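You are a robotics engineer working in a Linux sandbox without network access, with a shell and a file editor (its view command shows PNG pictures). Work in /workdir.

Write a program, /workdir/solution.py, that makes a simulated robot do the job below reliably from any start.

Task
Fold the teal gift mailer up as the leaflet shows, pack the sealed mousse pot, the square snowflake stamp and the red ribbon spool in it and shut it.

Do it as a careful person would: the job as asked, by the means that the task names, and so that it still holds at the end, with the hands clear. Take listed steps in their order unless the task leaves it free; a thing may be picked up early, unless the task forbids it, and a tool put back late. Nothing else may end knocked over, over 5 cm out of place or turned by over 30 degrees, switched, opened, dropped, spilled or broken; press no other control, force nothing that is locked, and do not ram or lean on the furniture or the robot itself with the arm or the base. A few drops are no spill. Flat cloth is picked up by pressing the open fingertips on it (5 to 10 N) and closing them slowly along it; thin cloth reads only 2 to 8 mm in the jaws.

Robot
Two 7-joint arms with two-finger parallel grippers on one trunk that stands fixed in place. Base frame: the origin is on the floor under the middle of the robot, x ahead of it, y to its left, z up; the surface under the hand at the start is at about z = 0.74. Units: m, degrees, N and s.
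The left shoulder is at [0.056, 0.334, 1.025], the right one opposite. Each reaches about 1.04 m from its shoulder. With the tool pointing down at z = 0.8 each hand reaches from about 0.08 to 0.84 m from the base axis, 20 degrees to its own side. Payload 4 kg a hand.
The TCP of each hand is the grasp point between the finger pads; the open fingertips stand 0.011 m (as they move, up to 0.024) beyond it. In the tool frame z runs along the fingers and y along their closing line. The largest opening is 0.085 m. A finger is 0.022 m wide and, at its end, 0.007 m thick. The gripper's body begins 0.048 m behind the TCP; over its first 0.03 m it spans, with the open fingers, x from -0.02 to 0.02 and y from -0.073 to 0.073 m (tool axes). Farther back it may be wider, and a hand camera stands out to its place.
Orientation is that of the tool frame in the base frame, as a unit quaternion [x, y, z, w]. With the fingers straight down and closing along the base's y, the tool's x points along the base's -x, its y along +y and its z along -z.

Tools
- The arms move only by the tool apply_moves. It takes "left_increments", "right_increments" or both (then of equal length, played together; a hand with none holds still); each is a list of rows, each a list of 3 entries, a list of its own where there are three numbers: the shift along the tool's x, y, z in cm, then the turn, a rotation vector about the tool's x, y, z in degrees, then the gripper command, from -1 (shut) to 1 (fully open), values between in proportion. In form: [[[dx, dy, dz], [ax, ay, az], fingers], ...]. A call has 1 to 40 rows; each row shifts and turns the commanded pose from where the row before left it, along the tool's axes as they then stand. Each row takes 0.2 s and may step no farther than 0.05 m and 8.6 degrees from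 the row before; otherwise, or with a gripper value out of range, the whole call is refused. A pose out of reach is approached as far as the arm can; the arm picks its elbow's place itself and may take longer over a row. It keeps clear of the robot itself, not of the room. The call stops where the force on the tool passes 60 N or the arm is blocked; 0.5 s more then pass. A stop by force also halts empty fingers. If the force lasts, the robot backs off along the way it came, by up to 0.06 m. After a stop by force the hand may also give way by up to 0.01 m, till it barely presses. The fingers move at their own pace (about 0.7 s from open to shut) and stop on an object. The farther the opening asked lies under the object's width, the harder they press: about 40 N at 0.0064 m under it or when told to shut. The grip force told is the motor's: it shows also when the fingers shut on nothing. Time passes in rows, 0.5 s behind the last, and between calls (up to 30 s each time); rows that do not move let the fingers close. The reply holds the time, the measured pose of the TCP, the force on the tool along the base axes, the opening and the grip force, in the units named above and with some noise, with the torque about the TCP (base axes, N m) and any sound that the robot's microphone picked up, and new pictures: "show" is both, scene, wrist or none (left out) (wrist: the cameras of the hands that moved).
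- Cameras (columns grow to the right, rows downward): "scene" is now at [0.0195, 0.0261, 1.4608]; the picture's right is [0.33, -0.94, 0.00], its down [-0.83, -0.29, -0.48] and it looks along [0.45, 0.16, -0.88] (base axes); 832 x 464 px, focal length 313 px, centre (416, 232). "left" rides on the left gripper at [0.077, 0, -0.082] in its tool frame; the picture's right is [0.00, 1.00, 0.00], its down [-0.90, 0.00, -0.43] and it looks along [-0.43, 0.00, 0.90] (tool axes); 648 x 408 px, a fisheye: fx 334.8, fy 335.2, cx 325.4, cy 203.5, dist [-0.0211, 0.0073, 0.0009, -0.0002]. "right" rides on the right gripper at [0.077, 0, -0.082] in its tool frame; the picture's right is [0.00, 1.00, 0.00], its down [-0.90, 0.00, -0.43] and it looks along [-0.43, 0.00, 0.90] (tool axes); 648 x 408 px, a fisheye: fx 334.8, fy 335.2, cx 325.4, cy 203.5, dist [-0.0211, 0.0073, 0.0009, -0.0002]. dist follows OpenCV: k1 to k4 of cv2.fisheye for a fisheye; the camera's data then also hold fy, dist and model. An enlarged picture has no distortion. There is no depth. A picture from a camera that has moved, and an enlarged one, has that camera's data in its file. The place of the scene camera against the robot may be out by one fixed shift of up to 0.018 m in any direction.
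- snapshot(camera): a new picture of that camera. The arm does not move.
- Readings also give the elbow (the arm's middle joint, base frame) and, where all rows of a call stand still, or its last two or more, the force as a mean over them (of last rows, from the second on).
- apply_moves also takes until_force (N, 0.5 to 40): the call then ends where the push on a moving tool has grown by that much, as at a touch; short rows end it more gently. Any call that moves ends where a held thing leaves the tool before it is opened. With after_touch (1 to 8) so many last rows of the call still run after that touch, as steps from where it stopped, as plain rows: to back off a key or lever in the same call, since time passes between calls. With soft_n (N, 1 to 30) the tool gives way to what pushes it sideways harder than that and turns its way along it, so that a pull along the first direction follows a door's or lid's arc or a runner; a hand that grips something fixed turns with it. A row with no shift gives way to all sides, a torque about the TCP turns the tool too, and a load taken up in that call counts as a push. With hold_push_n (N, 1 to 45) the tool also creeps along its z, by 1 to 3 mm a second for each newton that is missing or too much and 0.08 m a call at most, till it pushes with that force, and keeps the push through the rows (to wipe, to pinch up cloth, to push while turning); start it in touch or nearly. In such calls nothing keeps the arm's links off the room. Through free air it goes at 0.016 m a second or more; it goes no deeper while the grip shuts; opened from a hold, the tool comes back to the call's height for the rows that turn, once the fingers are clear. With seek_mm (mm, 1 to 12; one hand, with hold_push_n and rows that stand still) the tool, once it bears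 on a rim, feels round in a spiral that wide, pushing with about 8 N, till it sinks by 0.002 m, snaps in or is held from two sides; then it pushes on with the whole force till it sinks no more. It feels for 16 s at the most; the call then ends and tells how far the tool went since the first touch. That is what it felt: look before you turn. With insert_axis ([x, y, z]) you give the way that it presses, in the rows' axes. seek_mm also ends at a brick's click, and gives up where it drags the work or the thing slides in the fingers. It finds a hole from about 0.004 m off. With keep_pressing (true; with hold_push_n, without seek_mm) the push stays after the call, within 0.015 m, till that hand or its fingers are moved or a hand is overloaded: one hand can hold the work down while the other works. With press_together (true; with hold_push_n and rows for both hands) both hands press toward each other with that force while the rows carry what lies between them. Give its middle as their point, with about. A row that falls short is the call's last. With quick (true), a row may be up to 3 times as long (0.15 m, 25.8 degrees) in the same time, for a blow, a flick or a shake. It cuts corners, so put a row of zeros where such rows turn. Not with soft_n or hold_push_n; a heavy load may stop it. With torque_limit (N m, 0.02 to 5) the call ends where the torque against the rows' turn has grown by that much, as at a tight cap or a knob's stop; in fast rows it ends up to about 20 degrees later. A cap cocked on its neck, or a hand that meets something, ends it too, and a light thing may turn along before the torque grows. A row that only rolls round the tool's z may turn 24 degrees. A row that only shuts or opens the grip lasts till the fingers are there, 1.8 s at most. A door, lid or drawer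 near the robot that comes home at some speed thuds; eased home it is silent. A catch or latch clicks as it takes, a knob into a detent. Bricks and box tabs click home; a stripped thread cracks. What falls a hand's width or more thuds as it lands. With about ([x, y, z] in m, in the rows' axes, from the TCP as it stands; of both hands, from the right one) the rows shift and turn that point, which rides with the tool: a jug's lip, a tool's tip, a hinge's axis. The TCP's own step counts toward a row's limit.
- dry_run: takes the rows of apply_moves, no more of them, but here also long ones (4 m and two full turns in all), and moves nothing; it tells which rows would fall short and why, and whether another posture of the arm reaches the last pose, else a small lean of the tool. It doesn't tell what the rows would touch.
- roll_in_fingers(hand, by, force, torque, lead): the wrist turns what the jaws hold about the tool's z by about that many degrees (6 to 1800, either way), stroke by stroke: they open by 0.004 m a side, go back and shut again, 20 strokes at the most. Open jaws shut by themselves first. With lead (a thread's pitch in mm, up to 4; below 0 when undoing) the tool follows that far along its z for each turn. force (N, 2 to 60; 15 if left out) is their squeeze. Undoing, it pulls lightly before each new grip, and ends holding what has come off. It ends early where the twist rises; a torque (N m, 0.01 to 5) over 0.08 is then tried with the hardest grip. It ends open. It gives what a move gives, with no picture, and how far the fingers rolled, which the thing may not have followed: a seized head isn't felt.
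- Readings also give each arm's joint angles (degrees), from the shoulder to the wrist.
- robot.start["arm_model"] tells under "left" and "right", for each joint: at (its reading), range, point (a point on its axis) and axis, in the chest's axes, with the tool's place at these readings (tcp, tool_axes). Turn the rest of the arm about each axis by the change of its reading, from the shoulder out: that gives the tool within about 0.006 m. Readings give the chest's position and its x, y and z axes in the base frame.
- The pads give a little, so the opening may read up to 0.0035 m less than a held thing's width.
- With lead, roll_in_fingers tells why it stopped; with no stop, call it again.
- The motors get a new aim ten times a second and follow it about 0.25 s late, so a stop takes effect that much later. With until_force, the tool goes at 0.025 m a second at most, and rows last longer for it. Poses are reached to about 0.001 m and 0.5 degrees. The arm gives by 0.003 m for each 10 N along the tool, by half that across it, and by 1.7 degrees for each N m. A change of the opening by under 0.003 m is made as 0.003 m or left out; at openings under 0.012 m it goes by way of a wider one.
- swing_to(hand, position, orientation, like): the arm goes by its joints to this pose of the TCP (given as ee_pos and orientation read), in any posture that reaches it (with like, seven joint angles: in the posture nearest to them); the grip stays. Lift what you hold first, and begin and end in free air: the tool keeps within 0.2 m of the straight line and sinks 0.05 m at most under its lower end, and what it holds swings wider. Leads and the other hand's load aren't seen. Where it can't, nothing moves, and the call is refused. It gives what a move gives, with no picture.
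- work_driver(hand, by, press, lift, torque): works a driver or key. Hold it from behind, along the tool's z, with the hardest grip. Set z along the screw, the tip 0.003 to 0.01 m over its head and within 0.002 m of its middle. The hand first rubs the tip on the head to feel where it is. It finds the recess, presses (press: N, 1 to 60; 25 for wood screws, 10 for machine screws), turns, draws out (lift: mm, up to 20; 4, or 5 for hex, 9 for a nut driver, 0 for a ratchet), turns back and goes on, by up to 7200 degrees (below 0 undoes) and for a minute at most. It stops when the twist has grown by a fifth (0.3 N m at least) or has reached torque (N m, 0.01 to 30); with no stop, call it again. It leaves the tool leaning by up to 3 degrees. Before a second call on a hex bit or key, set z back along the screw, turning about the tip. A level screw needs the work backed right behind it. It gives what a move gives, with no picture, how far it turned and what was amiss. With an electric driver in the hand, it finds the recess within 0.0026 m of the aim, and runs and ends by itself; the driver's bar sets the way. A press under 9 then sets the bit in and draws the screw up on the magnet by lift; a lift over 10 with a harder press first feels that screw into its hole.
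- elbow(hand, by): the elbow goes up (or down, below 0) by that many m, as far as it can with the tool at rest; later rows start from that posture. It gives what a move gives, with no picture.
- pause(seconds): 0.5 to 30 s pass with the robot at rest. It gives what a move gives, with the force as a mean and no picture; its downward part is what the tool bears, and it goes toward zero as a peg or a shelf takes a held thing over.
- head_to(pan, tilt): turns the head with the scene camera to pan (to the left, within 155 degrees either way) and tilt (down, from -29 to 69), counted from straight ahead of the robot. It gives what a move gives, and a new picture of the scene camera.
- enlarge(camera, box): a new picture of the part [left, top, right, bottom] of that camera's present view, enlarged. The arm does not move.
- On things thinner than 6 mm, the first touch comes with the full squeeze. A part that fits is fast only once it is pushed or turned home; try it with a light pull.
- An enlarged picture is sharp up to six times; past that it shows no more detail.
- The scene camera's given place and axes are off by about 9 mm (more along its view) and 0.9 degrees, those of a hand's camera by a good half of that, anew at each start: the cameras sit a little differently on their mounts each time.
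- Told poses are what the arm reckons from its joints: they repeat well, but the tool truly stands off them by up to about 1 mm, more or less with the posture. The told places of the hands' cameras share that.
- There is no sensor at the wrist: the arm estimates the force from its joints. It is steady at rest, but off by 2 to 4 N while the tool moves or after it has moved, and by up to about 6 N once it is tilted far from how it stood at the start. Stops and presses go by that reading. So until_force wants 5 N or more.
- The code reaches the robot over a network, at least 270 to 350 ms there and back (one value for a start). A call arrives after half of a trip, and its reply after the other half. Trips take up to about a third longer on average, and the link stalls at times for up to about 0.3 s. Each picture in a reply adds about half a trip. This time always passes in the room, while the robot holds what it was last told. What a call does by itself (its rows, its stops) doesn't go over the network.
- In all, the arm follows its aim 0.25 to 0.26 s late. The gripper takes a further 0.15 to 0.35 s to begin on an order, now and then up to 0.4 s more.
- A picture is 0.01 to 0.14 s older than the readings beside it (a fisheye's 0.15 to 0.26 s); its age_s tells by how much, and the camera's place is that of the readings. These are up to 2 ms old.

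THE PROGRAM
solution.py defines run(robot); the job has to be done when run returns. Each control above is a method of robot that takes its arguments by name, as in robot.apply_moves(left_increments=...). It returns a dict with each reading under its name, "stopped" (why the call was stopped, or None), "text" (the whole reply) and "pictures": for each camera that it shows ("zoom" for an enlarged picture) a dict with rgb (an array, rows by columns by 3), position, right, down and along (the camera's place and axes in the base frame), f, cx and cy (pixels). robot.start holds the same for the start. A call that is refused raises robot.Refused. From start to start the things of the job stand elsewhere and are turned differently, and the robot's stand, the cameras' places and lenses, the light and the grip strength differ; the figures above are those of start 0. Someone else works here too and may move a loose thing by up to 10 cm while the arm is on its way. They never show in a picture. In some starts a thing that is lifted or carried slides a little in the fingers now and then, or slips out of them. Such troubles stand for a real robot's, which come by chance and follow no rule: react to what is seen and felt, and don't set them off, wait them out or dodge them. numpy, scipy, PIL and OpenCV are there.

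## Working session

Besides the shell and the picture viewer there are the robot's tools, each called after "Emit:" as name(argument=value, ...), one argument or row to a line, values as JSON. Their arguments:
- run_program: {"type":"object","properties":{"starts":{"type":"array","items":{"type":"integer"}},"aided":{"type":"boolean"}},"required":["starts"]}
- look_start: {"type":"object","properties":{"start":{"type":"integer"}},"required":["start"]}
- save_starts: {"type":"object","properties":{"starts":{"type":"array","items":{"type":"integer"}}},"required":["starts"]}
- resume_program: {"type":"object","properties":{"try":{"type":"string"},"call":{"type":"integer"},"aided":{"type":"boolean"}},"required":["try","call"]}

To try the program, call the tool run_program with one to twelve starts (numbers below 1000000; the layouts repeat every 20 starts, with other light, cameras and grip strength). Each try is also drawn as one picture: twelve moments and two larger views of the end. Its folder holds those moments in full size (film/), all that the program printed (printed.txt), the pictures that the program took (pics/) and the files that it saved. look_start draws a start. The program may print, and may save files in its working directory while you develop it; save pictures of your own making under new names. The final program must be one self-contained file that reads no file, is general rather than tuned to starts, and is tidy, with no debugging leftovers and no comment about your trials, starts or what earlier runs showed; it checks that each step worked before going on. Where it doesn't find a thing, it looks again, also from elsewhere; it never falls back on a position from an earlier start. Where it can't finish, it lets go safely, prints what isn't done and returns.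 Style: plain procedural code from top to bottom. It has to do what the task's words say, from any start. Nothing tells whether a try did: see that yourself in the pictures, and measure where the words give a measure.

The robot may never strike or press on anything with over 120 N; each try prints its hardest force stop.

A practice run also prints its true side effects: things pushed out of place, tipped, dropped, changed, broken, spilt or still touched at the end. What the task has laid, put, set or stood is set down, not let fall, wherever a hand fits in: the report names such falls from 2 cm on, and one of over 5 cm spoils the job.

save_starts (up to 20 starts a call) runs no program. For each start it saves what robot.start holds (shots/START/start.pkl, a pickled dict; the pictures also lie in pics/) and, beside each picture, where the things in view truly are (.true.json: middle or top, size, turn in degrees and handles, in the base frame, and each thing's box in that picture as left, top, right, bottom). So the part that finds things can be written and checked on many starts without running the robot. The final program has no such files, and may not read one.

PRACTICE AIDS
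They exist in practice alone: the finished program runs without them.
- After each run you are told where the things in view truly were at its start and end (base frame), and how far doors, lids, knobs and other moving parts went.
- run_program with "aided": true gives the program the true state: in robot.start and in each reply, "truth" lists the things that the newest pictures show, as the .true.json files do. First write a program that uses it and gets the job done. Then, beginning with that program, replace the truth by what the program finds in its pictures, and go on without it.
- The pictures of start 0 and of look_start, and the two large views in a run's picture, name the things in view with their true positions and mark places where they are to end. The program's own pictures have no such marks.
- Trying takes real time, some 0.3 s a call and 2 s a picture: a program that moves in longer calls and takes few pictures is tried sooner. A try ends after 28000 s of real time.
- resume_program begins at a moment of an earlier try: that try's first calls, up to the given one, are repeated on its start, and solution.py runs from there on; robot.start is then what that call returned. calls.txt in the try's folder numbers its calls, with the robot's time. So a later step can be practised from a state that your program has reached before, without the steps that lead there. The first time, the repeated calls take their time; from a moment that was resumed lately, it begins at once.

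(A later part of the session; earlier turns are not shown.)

View /tmp/sheet0.png

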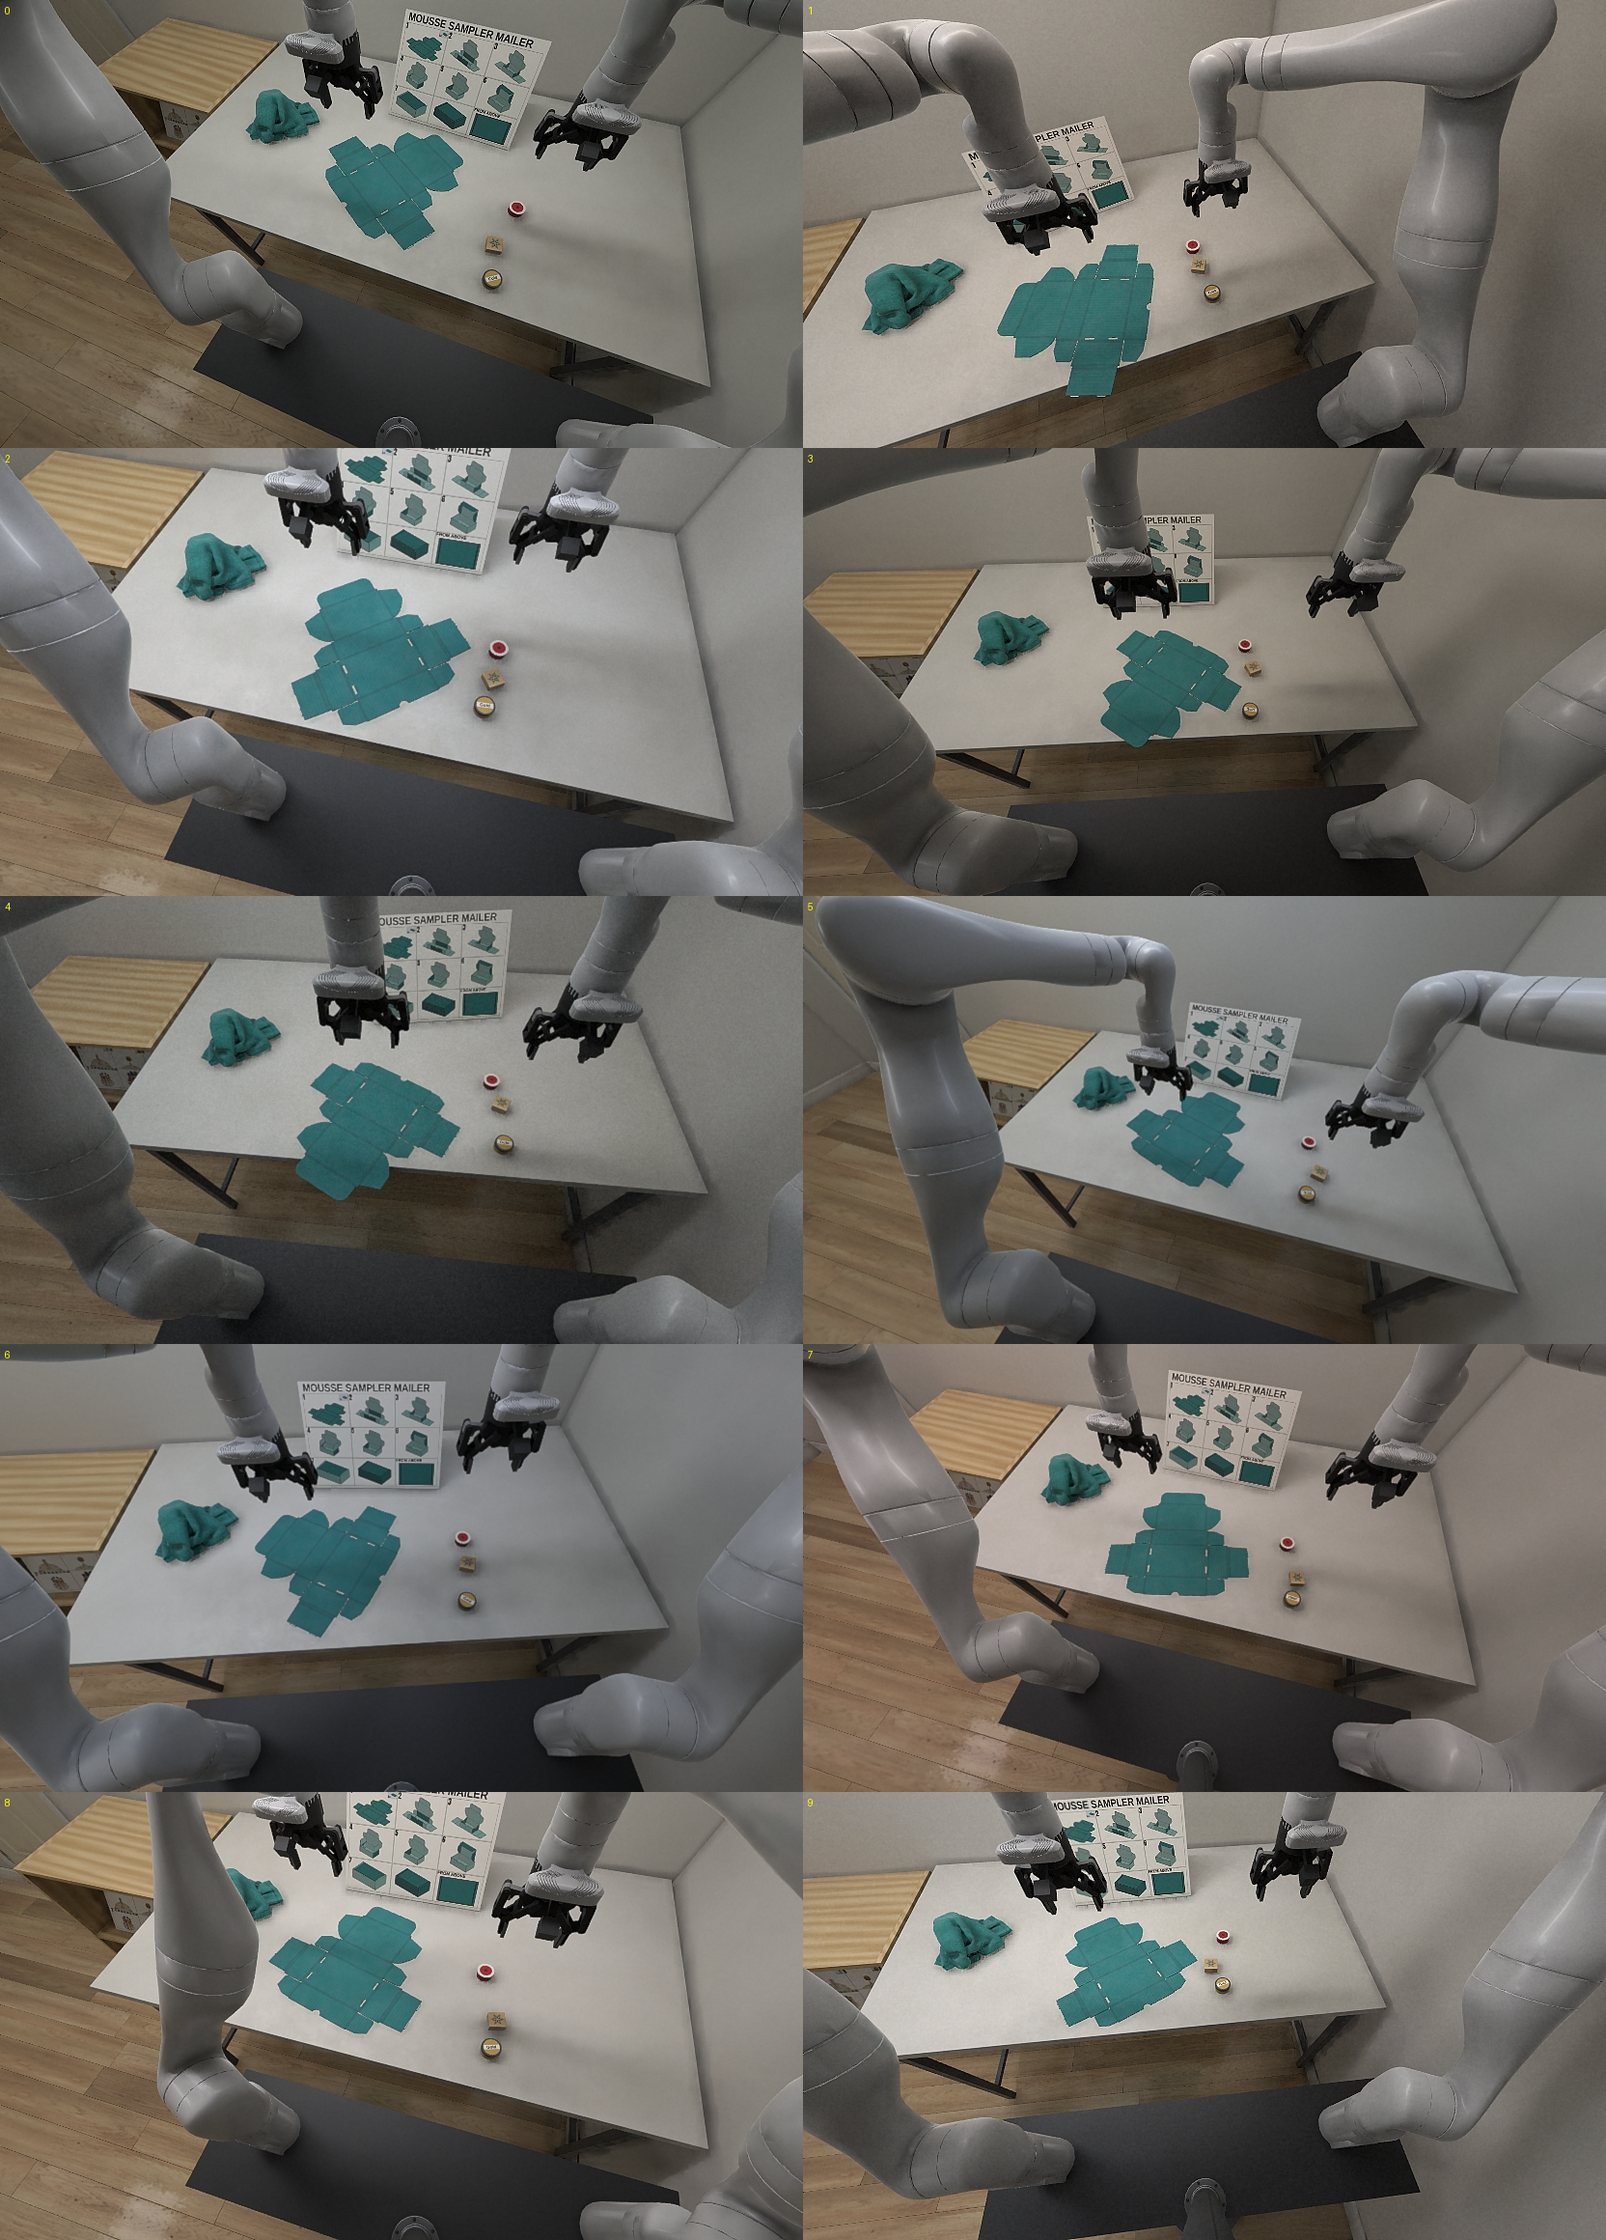

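View /tmp/sheet1.png

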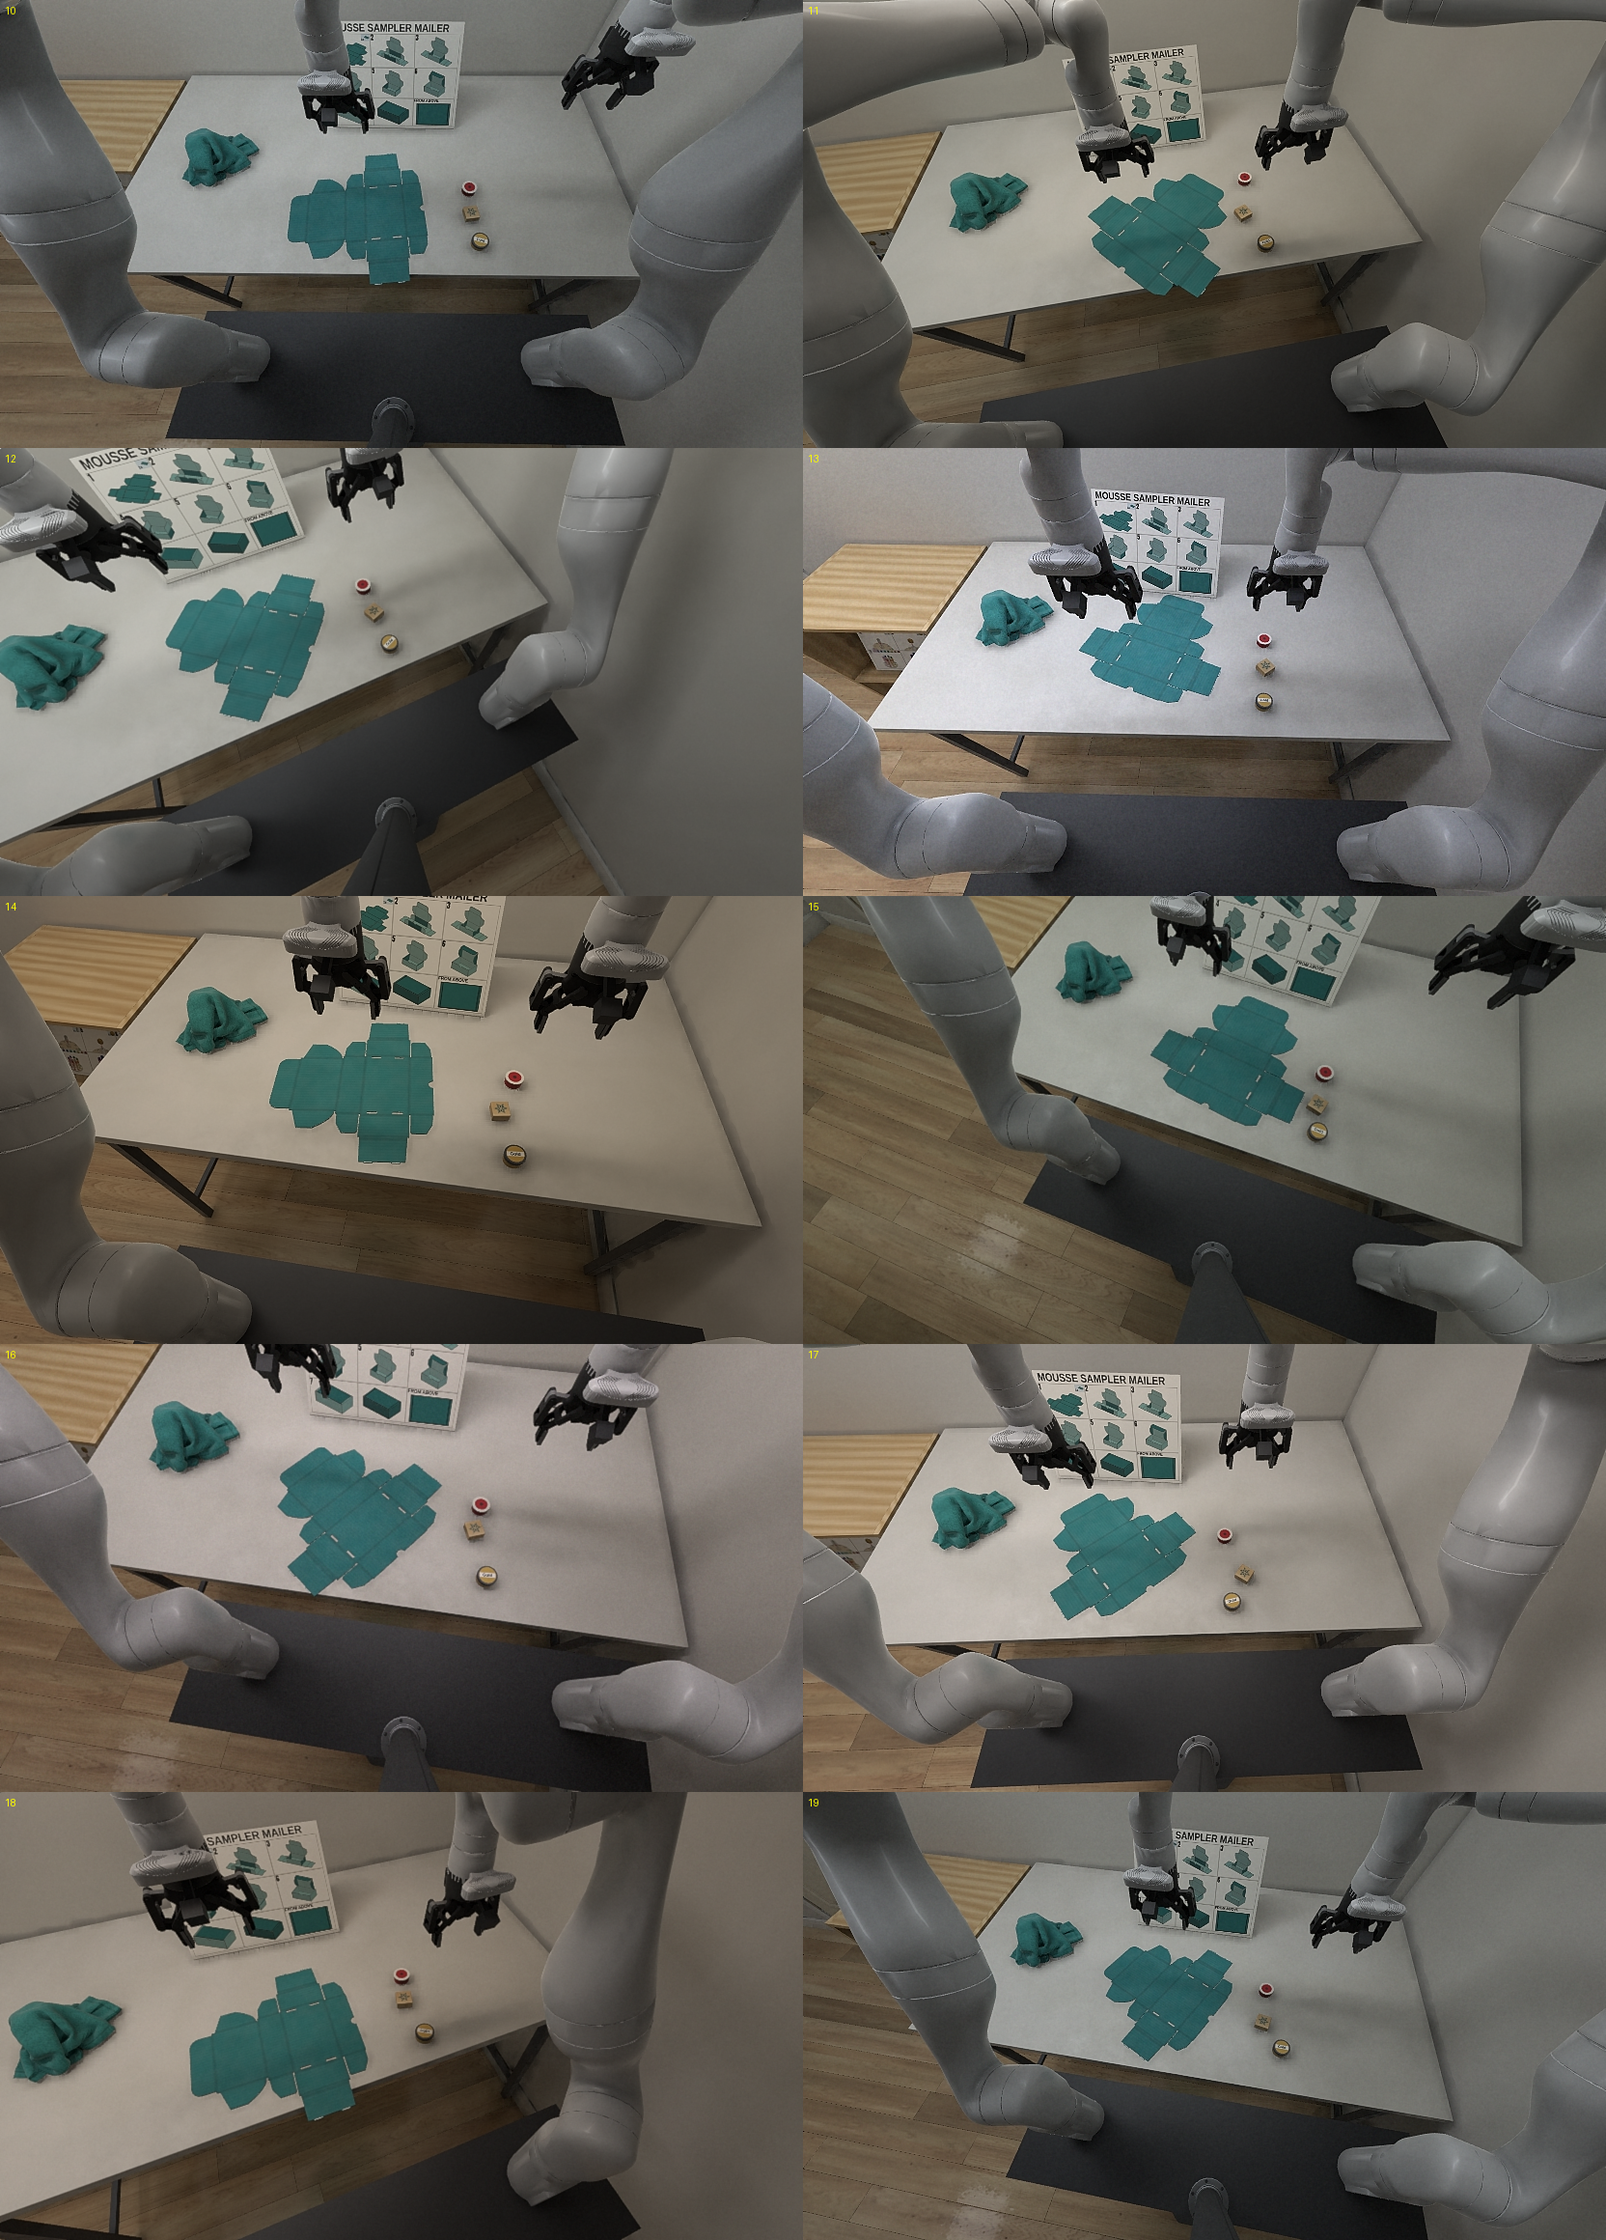

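```bash
cd /workdir; python3 -c "
import json,pickle
for s in range(20):
    d=json.load(open(f'shots/{s}/pics/000_scene.true.json'))['things']
    st=pickle.load(open(f'shots/{s}/start.pkl','rb'))
    T={t['name']:t for t in d}
    m=T['teal gift mailer']
    print(s,m['centre'],m['size'],m['yaw'],m['foot_top_z'],'|',[ (T[n]['centre'][:2],T[n]['size'][0],T[n]['size'][2]) for n in ['sealed mousse pot','square snowflake stamp','red ribbon spool']], st['chest position'], len(T))
names=set()
for s in range(20):
  for c in ['scene','left','right']:
    for t in json.load(open(f'shots/{s}/pics/000_{c}.true.json'))['things']: names.add(t['name'])
print(sorted(names))
"
cat > solution.py <<'EOF'
import numpy as np
def run(robot):
    r = robot.enlarge(camera="scene", box=[400, 0, 580, 160])
    r = robot.enlarge(camera="scene", box=[405, 15, 495, 95])
    r = robot.enlarge(camera="scene", box=[485, 25, 575, 105])
    r = robot.enlarge(camera="scene", box=[400, 75, 490, 155])
    r = robot.enlarge(camera="scene", box=[470, 80, 560, 160])
    r = robot.enlarge(camera="left", box=[140, 10, 470, 320])
    print(r["text"])
    print({k:v for k,v in r["pictures"]["zoom"].items() if k!="rgb"}, r["pictures"]["zoom"]["rgb"].shape)
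    for t in robot.start["truth"]: print(t)
EOF
```

```text
0 [0.5, 0.276, 0.741] [0.186, 0.113, 0.003] -126.0 [0.74, 0.743] | [([0.328, -0.098], 0.046, 0.025), ([0.423, -0.084], 0.04, 0.024), ([0.553, -0.119], 0.044, 0.023)] [0.0001, -0.0, 1.0249] 16
1 [0.477, 0.113, 0.741] [0.186, 0.113, 0.003] -18.0 [0.74, 0.743] | [([0.419, -0.167], 0.046, 0.025), ([0.518, -0.159], 0.04, 0.024), ([0.594, -0.163], 0.044, 0.023)] [-0.0001, -0.0002, 1.0248] 16
2 [0.398, 0.166, 0.741] [0.186, 0.113, 0.003] -51.0 [0.74, 0.743] | [([0.337, -0.079], 0.046, 0.025), ([0.409, -0.092], 0.04, 0.024), ([0.493, -0.096], 0.044, 0.023)] [-0.0001, 0.0002, 1.0248] 16
3 [0.549, 0.065, 0.741] [0.186, 0.113, 0.003] 54.0 [0.74, 0.743] | [([0.375, -0.148], 0.046, 0.025), ([0.524, -0.18], 0.04, 0.024), ([0.617, -0.166], 0.044, 0.023)] [0.0, 0.0002, 1.0248] 16
4 [0.537, 0.106, 0.741] [0.186, 0.113, 0.003] 63.0 [0.74, 0.743] | [([0.439, -0.212], 0.046, 0.025), ([0.561, -0.214], 0.04, 0.024), ([0.638, -0.191], 0.044, 0.023)] [-0.0, 0.0001, 1.0247] 16
5 [0.573, 0.252, 0.741] [0.186, 0.113, 0.003] -111.0 [0.74, 0.743] | [([0.481, -0.153], 0.046, 0.025), ([0.564, -0.19], 0.04, 0.024), ([0.675, -0.157], 0.044, 0.023)] [-0.0, -0.0002, 1.0247] 16
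6 [0.499, 0.122, 0.741] [0.186, 0.113, 0.003] -29.0 [0.74, 0.743] | [([0.356, -0.19], 0.046, 0.025), ([0.468, -0.211], 0.04, 0.024), ([0.553, -0.211], 0.044, 0.023)] [-0.0002, 0.0, 1.0247] 16
7 [0.424, 0.186, 0.741] [0.186, 0.113, 0.003] -78.0 [0.74, 0.743] | [([0.374, -0.161], 0.046, 0.025), ([0.442, -0.169], 0.04, 0.024), ([0.557, -0.13], 0.044, 0.023)] [-0.0, 0.0, 1.0248] 16
8 [0.453, 0.334, 0.741] [0.186, 0.113, 0.003] -105.0 [0.74, 0.743] | [([0.356, -0.072], 0.046, 0.025), ([0.431, -0.074], 0.04, 0.024), ([0.567, -0.025], 0.044, 0.023)] [0.0001, -0.0, 1.0249] 16
9 [0.539, 0.168, 0.741] [0.186, 0.113, 0.003] -63.0 [0.74, 0.743] | [([0.478, -0.111], 0.046, 0.025), ([0.556, -0.085], 0.04, 0.024), ([0.67, -0.139], 0.044, 0.023)] [-0.0, 0.0, 1.0248] 16
10 [0.451, 0.038, 0.741] [0.186, 0.113, 0.003] 6.0 [0.74, 0.743] | [([0.349, -0.223], 0.046, 0.025), ([0.437, -0.209], 0.04, 0.024), ([0.523, -0.212], 0.044, 0.023)] [0.0003, 0.0001, 1.0247] 16
11 [0.501, 0.08, 0.741] [0.186, 0.113, 0.003] -137.0 [0.74, 0.743] | [([0.426, -0.239], 0.046, 0.025), ([0.538, -0.203], 0.04, 0.024), ([0.67, -0.24], 0.044, 0.023)] [-0.0002, 0.0002, 1.0248] 16
12 [0.478, 0.118, 0.741] [0.186, 0.113, 0.003] -38.0 [0.74, 0.743] | [([0.327, -0.16], 0.046, 0.025), ([0.433, -0.162], 0.04, 0.024), ([0.527, -0.169], 0.044, 0.023)] [0.0002, -0.0001, 1.0247] 16
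13 [0.546, 0.172, 0.741] [0.186, 0.113, 0.003] -111.0 [0.74, 0.743] | [([0.402, -0.159], 0.046, 0.025), ([0.515, -0.174], 0.04, 0.024), ([0.616, -0.179], 0.044, 0.023)] [0.0001, 0.0, 1.0247] 16
14 [0.602, 0.146, 0.741] [0.186, 0.113, 0.003] 7.0 [0.74, 0.743] | [([0.437, -0.157], 0.046, 0.025), ([0.551, -0.127], 0.04, 0.024), ([0.651, -0.16], 0.044, 0.023)] [-0.0, 0.0, 1.0246] 16
15 [0.403, 0.125, 0.741] [0.186, 0.113, 0.003] -99.0 [0.74, 0.743] | [([0.315, -0.146], 0.046, 0.025), ([0.387, -0.13], 0.04, 0.024), ([0.484, -0.128], 0.044, 0.023)] [0.0, 0.0, 1.0247] 16
16 [0.406, 0.155, 0.741] [0.186, 0.113, 0.003] -37.0 [0.74, 0.743] | [([0.303, -0.138], 0.046, 0.025), ([0.42, -0.102], 0.04, 0.024), ([0.49, -0.114], 0.044, 0.023)] [0.0, -0.0, 1.0247] 16
17 [0.428, 0.195, 0.741] [0.186, 0.113, 0.003] -52.0 [0.74, 0.743] | [([0.288, -0.094], 0.046, 0.025), ([0.369, -0.135], 0.04, 0.024), ([0.497, -0.089], 0.044, 0.023)] [0.0001, -0.0, 1.0247] 16
18 [0.537, -0.012, 0.741] [0.186, 0.113, 0.003] -1.0 [0.74, 0.743] | [([0.427, -0.268], 0.046, 0.025), ([0.543, -0.261], 0.04, 0.024), ([0.619, -0.286], 0.044, 0.023)] [0.0, 0.0001, 1.0247] 16
19 [0.446, 0.167, 0.741] [0.186, 0.113, 0.003] -26.0 [0.74, 0.743] | [([0.327, -0.142], 0.046, 0.025), ([0.4, -0.086], 0.04, 0.024), ([0.516, -0.089], 0.044, 0.023)] [0.0001, 0.0, 1.0247] 16
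['red ribbon spool', 'sealed mousse pot', 'square snowflake stamp', 'teal gift mailer', 'teal gift mailer back wall', 'teal gift mailer front wall', 'teal gift mailer inside', 'teal gift mailer left back ear', 'teal gift mailer left front ear', 'teal gift mailer left inner wall', 'teal gift mailer left lid wing', 'teal gift mailer left outer wall', 'teal gift mailer left wall top', 'teal gift mailer lid', 'teal gift mailer right back ear', 'teal gift mailer right front ear', 'teal gift mailer right inner wall', 'teal gift mailer right lid wing', 'teal gift mailer right outer wall', 'teal gift mailer right wall top', 'teal gift mailer tuck flap']
```

Emit:
run_program(
  starts=[0],
  aided=true,
)

```text
start 0: the program ran to its end; ended at 3 s after 6 calls; force stops 0; side effects: none; picture: runs/002_start0/film.png
truly, at the start (base frame, m): teal gift mailer middle [0.5, 0.276, 0.741], turned -126.0 degrees; sealed mousse pot middle [0.328, -0.098, 0.752], turned -55.0 degrees; teal gift mailer inside top [0.503, 0.274, 0.743], turned -126.0 degrees; square snowflake stamp middle [0.423, -0.084, 0.752], turned -82.0 degrees; red ribbon spool middle [0.553, -0.119, 0.751], turned -76.0 degrees; teal gift mailer front wall middle [0.43, 0.326, 0.741], turned to 0.0 degrees (shut 90.0, open 0.0); teal gift mailer right front ear middle [0.365, 0.232, 0.741], turned to -0.0 degrees (shut 90.0, open 0.0); teal gift mailer right outer wall middle [0.429, 0.177, 0.741], turned to -0.0 degrees (shut 90.0, open 0.0); teal gift mailer left front ear middle [0.498, 0.419, 0.741], turned to -0.0 degrees (shut 90.0, open 0.0); teal gift mailer back wall middle [0.569, 0.227, 0.741], turned to -0.0 degrees (shut 90.0, open 0.0); teal gift mailer left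 outer wall middle [0.571, 0.376, 0.741], turned to -0.0 degrees (shut 90.0, open 0.0); teal gift mailer right wall top middle [0.41, 0.15, 0.741], turned to 0.0 degrees (shut 90.0, open 0.0); teal gift mailer right lid wing middle [0.578, 0.093, 0.741], turned to 0.0 degrees (shut 90.0, open 0.0); teal gift mailer right back ear middle [0.501, 0.134, 0.741], turned to 0.0 degrees (shut 90.0, open 0.0); teal gift mailer left wall top middle [0.59, 0.402, 0.741], turned to 0.0 degrees (shut 90.0, open 0.0); teal gift mailer left back ear middle [0.635, 0.321, 0.741], turned to 0.0 degrees (shut 90.0, open 0.0)
truly, at the end (base frame, m): teal gift mailer middle [0.5, 0.276, 0.741], turned -126.0 degrees; sealed mousse pot middle [0.328, -0.098, 0.752], turned -55.0 degrees; teal gift mailer inside top [0.503, 0.274, 0.743], turned -126.0 degrees; square snowflake stamp middle [0.423, -0.084, 0.752], turned -82.0 degrees; red ribbon spool middle [0.553, -0.119, 0.751], turned -76.0 degrees; teal gift mailer front wall middle [0.43, 0.326, 0.741], turned to 0.0 degrees (shut 90.0, open 0.0); teal gift mailer right front ear middle [0.365, 0.232, 0.741], turned to -0.0 degrees (shut 90.0, open 0.0); teal gift mailer right outer wall middle [0.429, 0.177, 0.741], turned to -0.0 degrees (shut 90.0, open 0.0); teal gift mailer left front ear middle [0.498, 0.419, 0.741], turned to -0.0 degrees (shut 90.0, open 0.0); teal gift mailer back wall middle [0.569, 0.227, 0.741], turned to -0.0 degrees (shut 90.0, open 0.0); teal gift mailer left outer wall middle [0.571, 0.376, 0.741], turned to -0.0 degrees (shut 90.0, open 0.0); teal gift mailer right wall top middle [0.41, 0.15, 0.741], turned to 0.0 degrees (shut 90.0, open 0.0); teal gift mailer right lid wing middle [0.578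, 0.093, 0.741], turned to 0.0 degrees (shut 90.0, open 0.0); teal gift mailer right back ear middle [0.501, 0.134, 0.741], turned to 0.0 degrees (shut 90.0, open 0.0); teal gift mailer left wall top middle [0.59, 0.402, 0.741], turned to 0.0 degrees (shut 90.0, open 0.0); teal gift mailer left back ear middle [0.635, 0.321, 0.741], turned to 0.0 degrees (shut 90.0, open 0.0)
truly, parts that move: teal gift mailer front wall turns from 90 (shut) to 0 (open) degrees: 0 at the start, 0 to 0 on the way, 0 at the end; teal gift mailer right front ear turns from 90 (shut) to 0 (open) degrees: -0 at the start, -0 to -0 on the way, -0 at the end; teal gift mailer right outer wall turns from 90 (shut) to 0 (open) degrees: -0 at the start, -0 to -0 on the way, -0 at the end; teal gift mailer left front ear turns from 90 (shut) to 0 (open) degrees: -0 at the start, -0 to -0 on the way, -0 at the end; teal gift mailer back wall turns from 90 (shut) to 0 (open) degrees: -0 at the start, -0 to -0 on the way, -0 at the end; teal gift mailer left outer wall turns from 90 (shut) to 0 (open) degrees: -0 at the start, -0 to -0 on the way, -0 at the end; teal gift mailer right wall top turns from 90 (shut) to 0 (open) degrees: 0 at the start, 0 to 0 on the way, 0 at the end; teal gift mailer right lid wing turns from 90 (shut) to 0 (open) degrees: 0 at the start, 0 to 0 on the way, 0 at the end
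.024], 'yaw': -82.0, 'tilt': 0, 'foot_top_z': [0.74, 0.764]}
{'name': 'red ribbon spool', 'centre': [0.553, -0.119, 0.751], 'size': [0.044, 0.044, 0.023], 'yaw': -76.0, 'tilt': 0, 'foot_top_z': [0.74, 0.763]}
{'name': 'teal gift mailer front wall', 'centre': [0.43, 0.326, 0.741], 'moves': 'turns', 'axis': [0.58, 0.81, 0.0], 'pivot': [0.454, 0.309, 0.741], 'now': 0.0, 'shut_open': [90.0, 0.0]}
{'name': 'teal gift mailer right front ear', 'centre': [0.365, 0.232, 0.741], 'handles': [[0.356, 0.214, 0.741]], 'moves': 'turns', 'axis': [-0.81, 0.58, 0.0], 'pivot': [0.377, 0.253, 0.741], 'now': -0.0, 'shut_open': [90.0, 0.0]}
{'name': 'teal gift mailer right outer wall', 'centre': [0.429, 0.177, 0.741], 'moves': 'turns', 'axis': [-0.81, 0.58, 0.0], 'pivot': [0.446, 0.2, 0.741], 'now': -0.0, 'shut_open': [90.0, 0.0]}
{'name': 'teal gift mailer left front ear', 'centre': [0.498, 0.419, 0.741], 'handles': [[0.513, 0.432, 0.741]], 'moves': 'turns', 'axis': [0.81, -0.58, 0.0], 'pivot': [0.482, 0.4, 0.741], 'now': -0.0, 'shut_open': [90.0, 0.0]}
{'name': 'teal gift mailer back wall', 'centre': [0.569, 0.227, 0.741], 'moves': 'turns', 'axis': [-0.58, -0.81, 0.0], 'pivot': [0.546, 0.243, 0.741], 'now': -0.0, 'shut_open': [90.0, 0.0]}
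{'name': 'teal gift mailer left outer wall', 'centre': [0.571, 0.376, 0.741], 'moves': 'turns', 'axis': [0.81, -0.58, 0.0], 'pivot': [0.554, 0.352, 0.741], 'now': -0.0, 'shut_open': [90.0, 0.0]}
{'name': 'teal gift mailer right wall top', 'centre': [0.41, 0.15, 0.741], 'moves': 'turns', 'axis': [-0.81, 0.58, 0.0], 'pivot': [0.412, 0.153, 0.741], 'now': 0.0, 'shut_open': [90.0, 0.0]}
{'name': 'teal gift mailer right lid wing', 'centre': [0.578, 0.093, 0.741], 'handles': [[0.576, 0.07, 0.741]], 'moves': 'turns', 'axis': [-0.81, 0.58, 0.0], 'pivot': [0.589, 0.112, 0.741], 'now': 0.0, 'shut_open': [90.0, 0.0]}
{'name': 'teal gift mailer right back ear', 'centre': [0.501, 0.134, 0.741], 'handles': [[0.487, 0.12, 0.741]], 'moves': 'turns', 'axis': [-0.81, 0.58, 0.0], 'pivot': [0.518, 0.153, 0.741], 'now': 0.0, 'shut_open': [90.0, 0.0]}
{'name': 'teal gift mailer left wall top', 'centre': [0.59, 0.402, 0.741], 'moves': 'turns', 'axis': [0.81, -0.58, 0.0], 'pivot': [0.588, 0.399, 0.741], 'now': 0.0, 'shut_open': [90.0, 0.0]}
{'name': 'teal gift mailer left back ear', 'centre': [0.635, 0.321, 0.741], 'handles': [[0.643, 0.339, 0.741]], 'moves': 'turns', 'axis': [0.81, -0.58, 0.0], 'pivot': [0.622, 0.299, 0.741], 'now': 0.0, 'shut_open': [90.0, 0.0]}
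```

```bash
cd /workdir; ls -R runs/002_start0; cat runs/002_start0/calls.txt; head -c 1500 runs/002_start0/printed.txt
```

```text
runs/002_start0:
calls.txt
film
film.png
pics
printed.txt
solution.py

runs/002_start0/film:
00_0s.png
01_0s.png
02_0s.png
03_0s.png
04_0s.png
05_0s.png
06_3s.png
07_3s.png
08_3s.png
09_3s.png
10_3s.png
11_3s.png

runs/002_start0/pics:
000_left.json
000_left.png
000_right.json
000_right.png
000_scene.json
000_scene.png
001_zoom.json
001_zoom.png
002_zoom.json
002_zoom.png
003_zoom.json
003_zoom.png
004_zoom.json
004_zoom.png
005_zoom.json
005_zoom.png
006_zoom.json
006_zoom.png
1 0.2 s enlarge
2 0.6 s enlarge
3 1.1 s enlarge
4 1.6 s enlarge
5 2.0 s enlarge
6 2.5 s enlarge
1.54 times; it has an f, cx and cy of its own
{'position': array([0.3781, 0.2963, 1.1351]), 'right': array([-8.e-04,  1.e+00,  6.e-04]), 'down': array([9.034e-01, 5.000e-04, 4.287e-01]), 'along': array([ 4.287e-01,  9.000e-04, -9.034e-01]), 'f': 515.0, 'cx': 373.1, 'cy': 412.4, 'age_s': 0.222} (648, 648, 3)
{'name': 'teal gift mailer', 'centre': [0.5, 0.276, 0.741], 'size': [0.186, 0.113, 0.003], 'yaw': -126.0, 'tilt': 0, 'foot_top_z': [0.74, 0.743]}
{'name': 'sealed mousse pot', 'centre': [0.328, -0.098, 0.752], 'size': [0.046, 0.046, 0.025], 'yaw': -55.0, 'tilt': 0, 'foot_top_z': [0.74, 0.765]}
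{'name': 'teal gift mailer inside', 'top': [0.503, 0.274, 0.743], 'size': [0.142, 0.086], 'yaw': -126.0}
{'name': 'square snowflake stamp', 'centre': [0.423, -0.084, 0.752], 'size': [0.04, 0.04, 0.024], 'yaw': -82.0, 'tilt': 0, 'foot_top_z': [0.74, 0.764]}
{'name': 'red ribbon spool', 'centre': [0.553, -0.119, 0.751], 'size': [0.044, 0.044, 0.023], 'yaw': -76.0, 'tilt': 0, 'foot_top_z': [0.74, 0.763]}
{'name': 'teal gift mailer front wall', 'centre': [0.43, 0.326, 0.741], 'moves': 'turns', 'axis': [0.58, 0.81, 0.0], 'pivot': [0.454, 0.309, 0.741], 'now': 0.0, 'shut_open': [90.0, 0.0]}
{'name': 'teal gift mailer right front ear', 'centre': [0.365, 0.232, 0.741], 'handles': [[0.356, 0.214, 0.741]], 'moves': 'turns', 'axis': [-0.81, 0.58, 0.0], 'pivot': [0.377, 0.253, 0.741], 'now': -0.0, 'shut_open': [90.0, 0.0]}
{'name': 'teal gift mailer right outer wall', 'centre': [0.429, 0.177, 0.
```

View /workdir/runs/002_start0/pics/001_zoom.png

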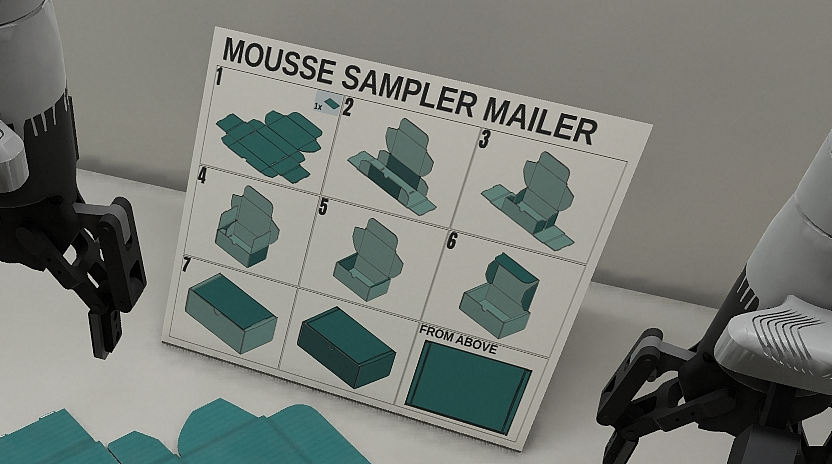

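View /workdir/runs/002_start0/pics/002_zoom.png

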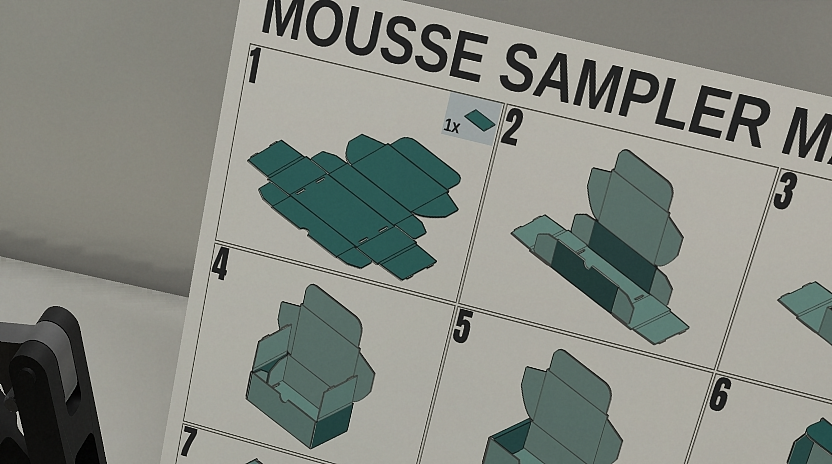

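View /workdir/runs/002_start0/pics/006_zoom.png

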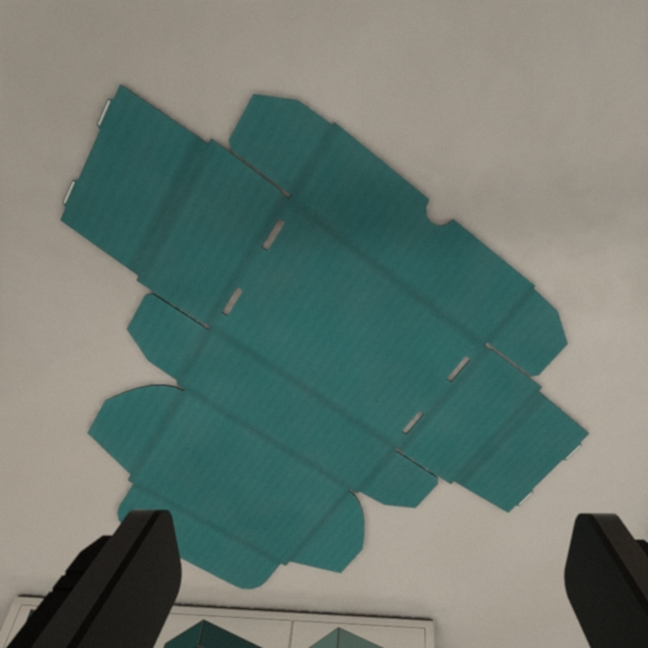

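View /workdir/runs/002_start0/film.png

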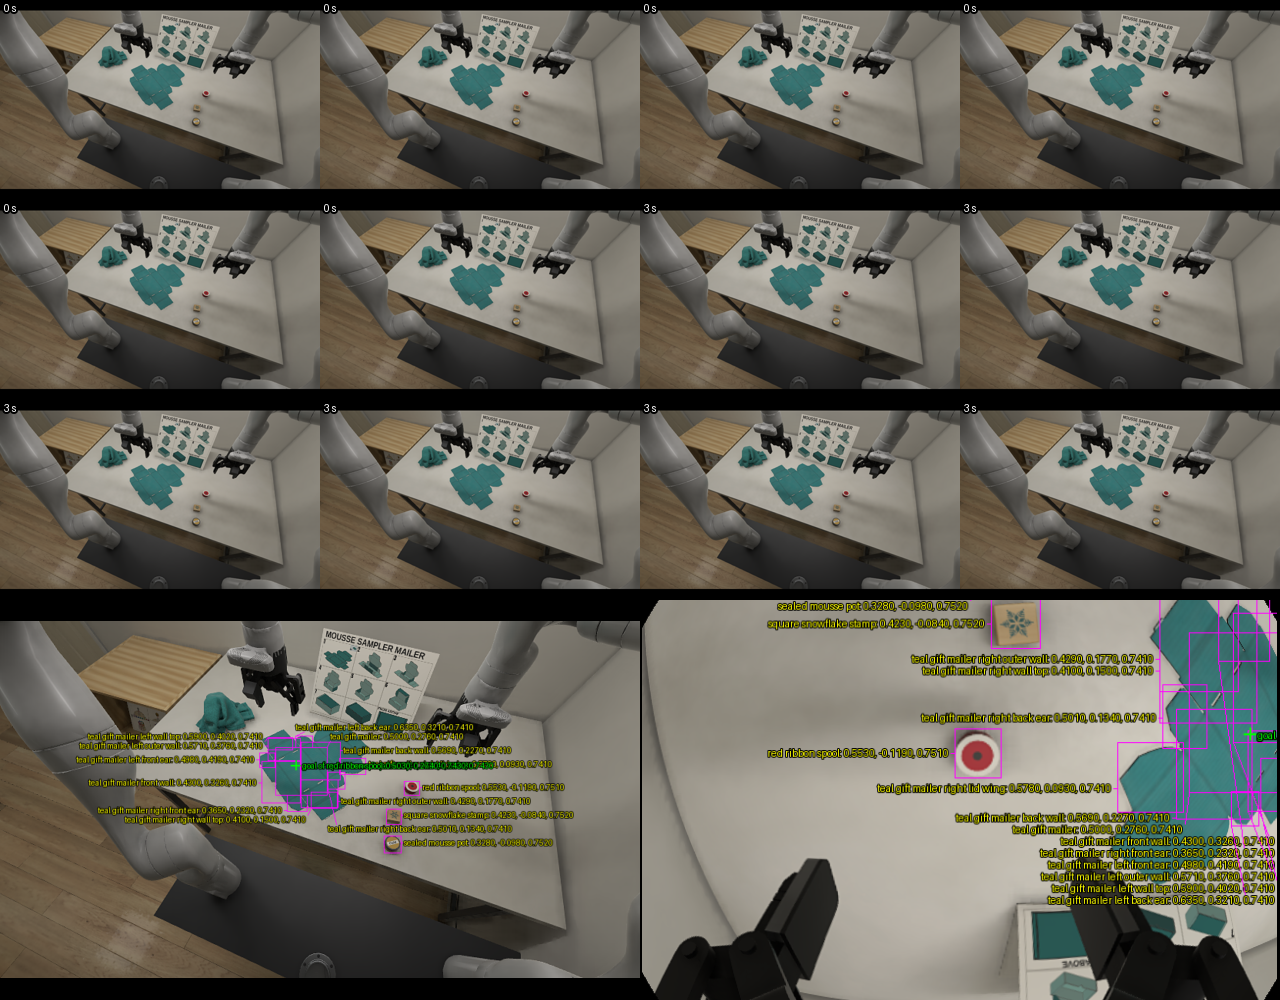

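```bash
cd /workdir; cat > /tmp/geo.py <<'EOF'
import json,numpy as np, collections
acc=collections.defaultdict(lambda: collections.defaultdict(list))
for s in range(20):
  T={}
  for c in ['scene','left','right']:
    for t in json.load(open(f'shots/{s}/pics/000_{c}.true.json'))['things']: T[t['name']]=t
  m=T['teal gift mailer']; c=np.array(m['centre'])
  a=np.array(T['teal gift mailer left outer wall']['pivot'])-np.array(T['teal gift mailer right outer wall']['pivot']) if 'teal gift mailer left outer wall' in T else None
  y=np.radians(m['yaw'])
  R=np.array([[np.cos(y),-np.sin(y),0],[np.sin(y),np.cos(y),0],[0,0,1]])
  for n,t in T.items():
    if 'mailer' not in n: continue
    for k in ['centre','pivot','top']:
      if k in t: acc[n][k].append(R.T@(np.array(t[k])-c))
    if 'handles' in t: acc[n]['h'].append(R.T@(np.array(t['handles'][0])-c))
    if 'axis' in t: acc[n]['axis'].append(R.T@np.array(t['axis'])/1000); acc[n]['so'].append(np.array(t['shut_open']+[0])/1000)
np.set_printoptions(precision=1,suppress=True)
for n,d in sorted(acc.items()):
  print(n[17:], {k:(np.mean(v,0)*1000).round(1).tolist() for k,v in d.items()}, len(d.get('centre',[])), (np.std(d['centre'],0)*1000) if 'centre' in d else '')
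EOF
python3 /tmp/geo.py
```

```text
Traceback (most recent call last):
  File "/tmp/geo.py", line 8, in <module>
    a=np.array(T['teal gift mailer left outer wall']['pivot'])-np.array(T['teal gift mailer right outer wall']['pivot']) if 'teal gift mailer left outer wall' in T else None
                                                                        ~^^^^^^^^^^^^^^^^^^^^^^^^^^^^^^^^^^^^^
KeyError: 'teal gift mailer right outer wall'
```

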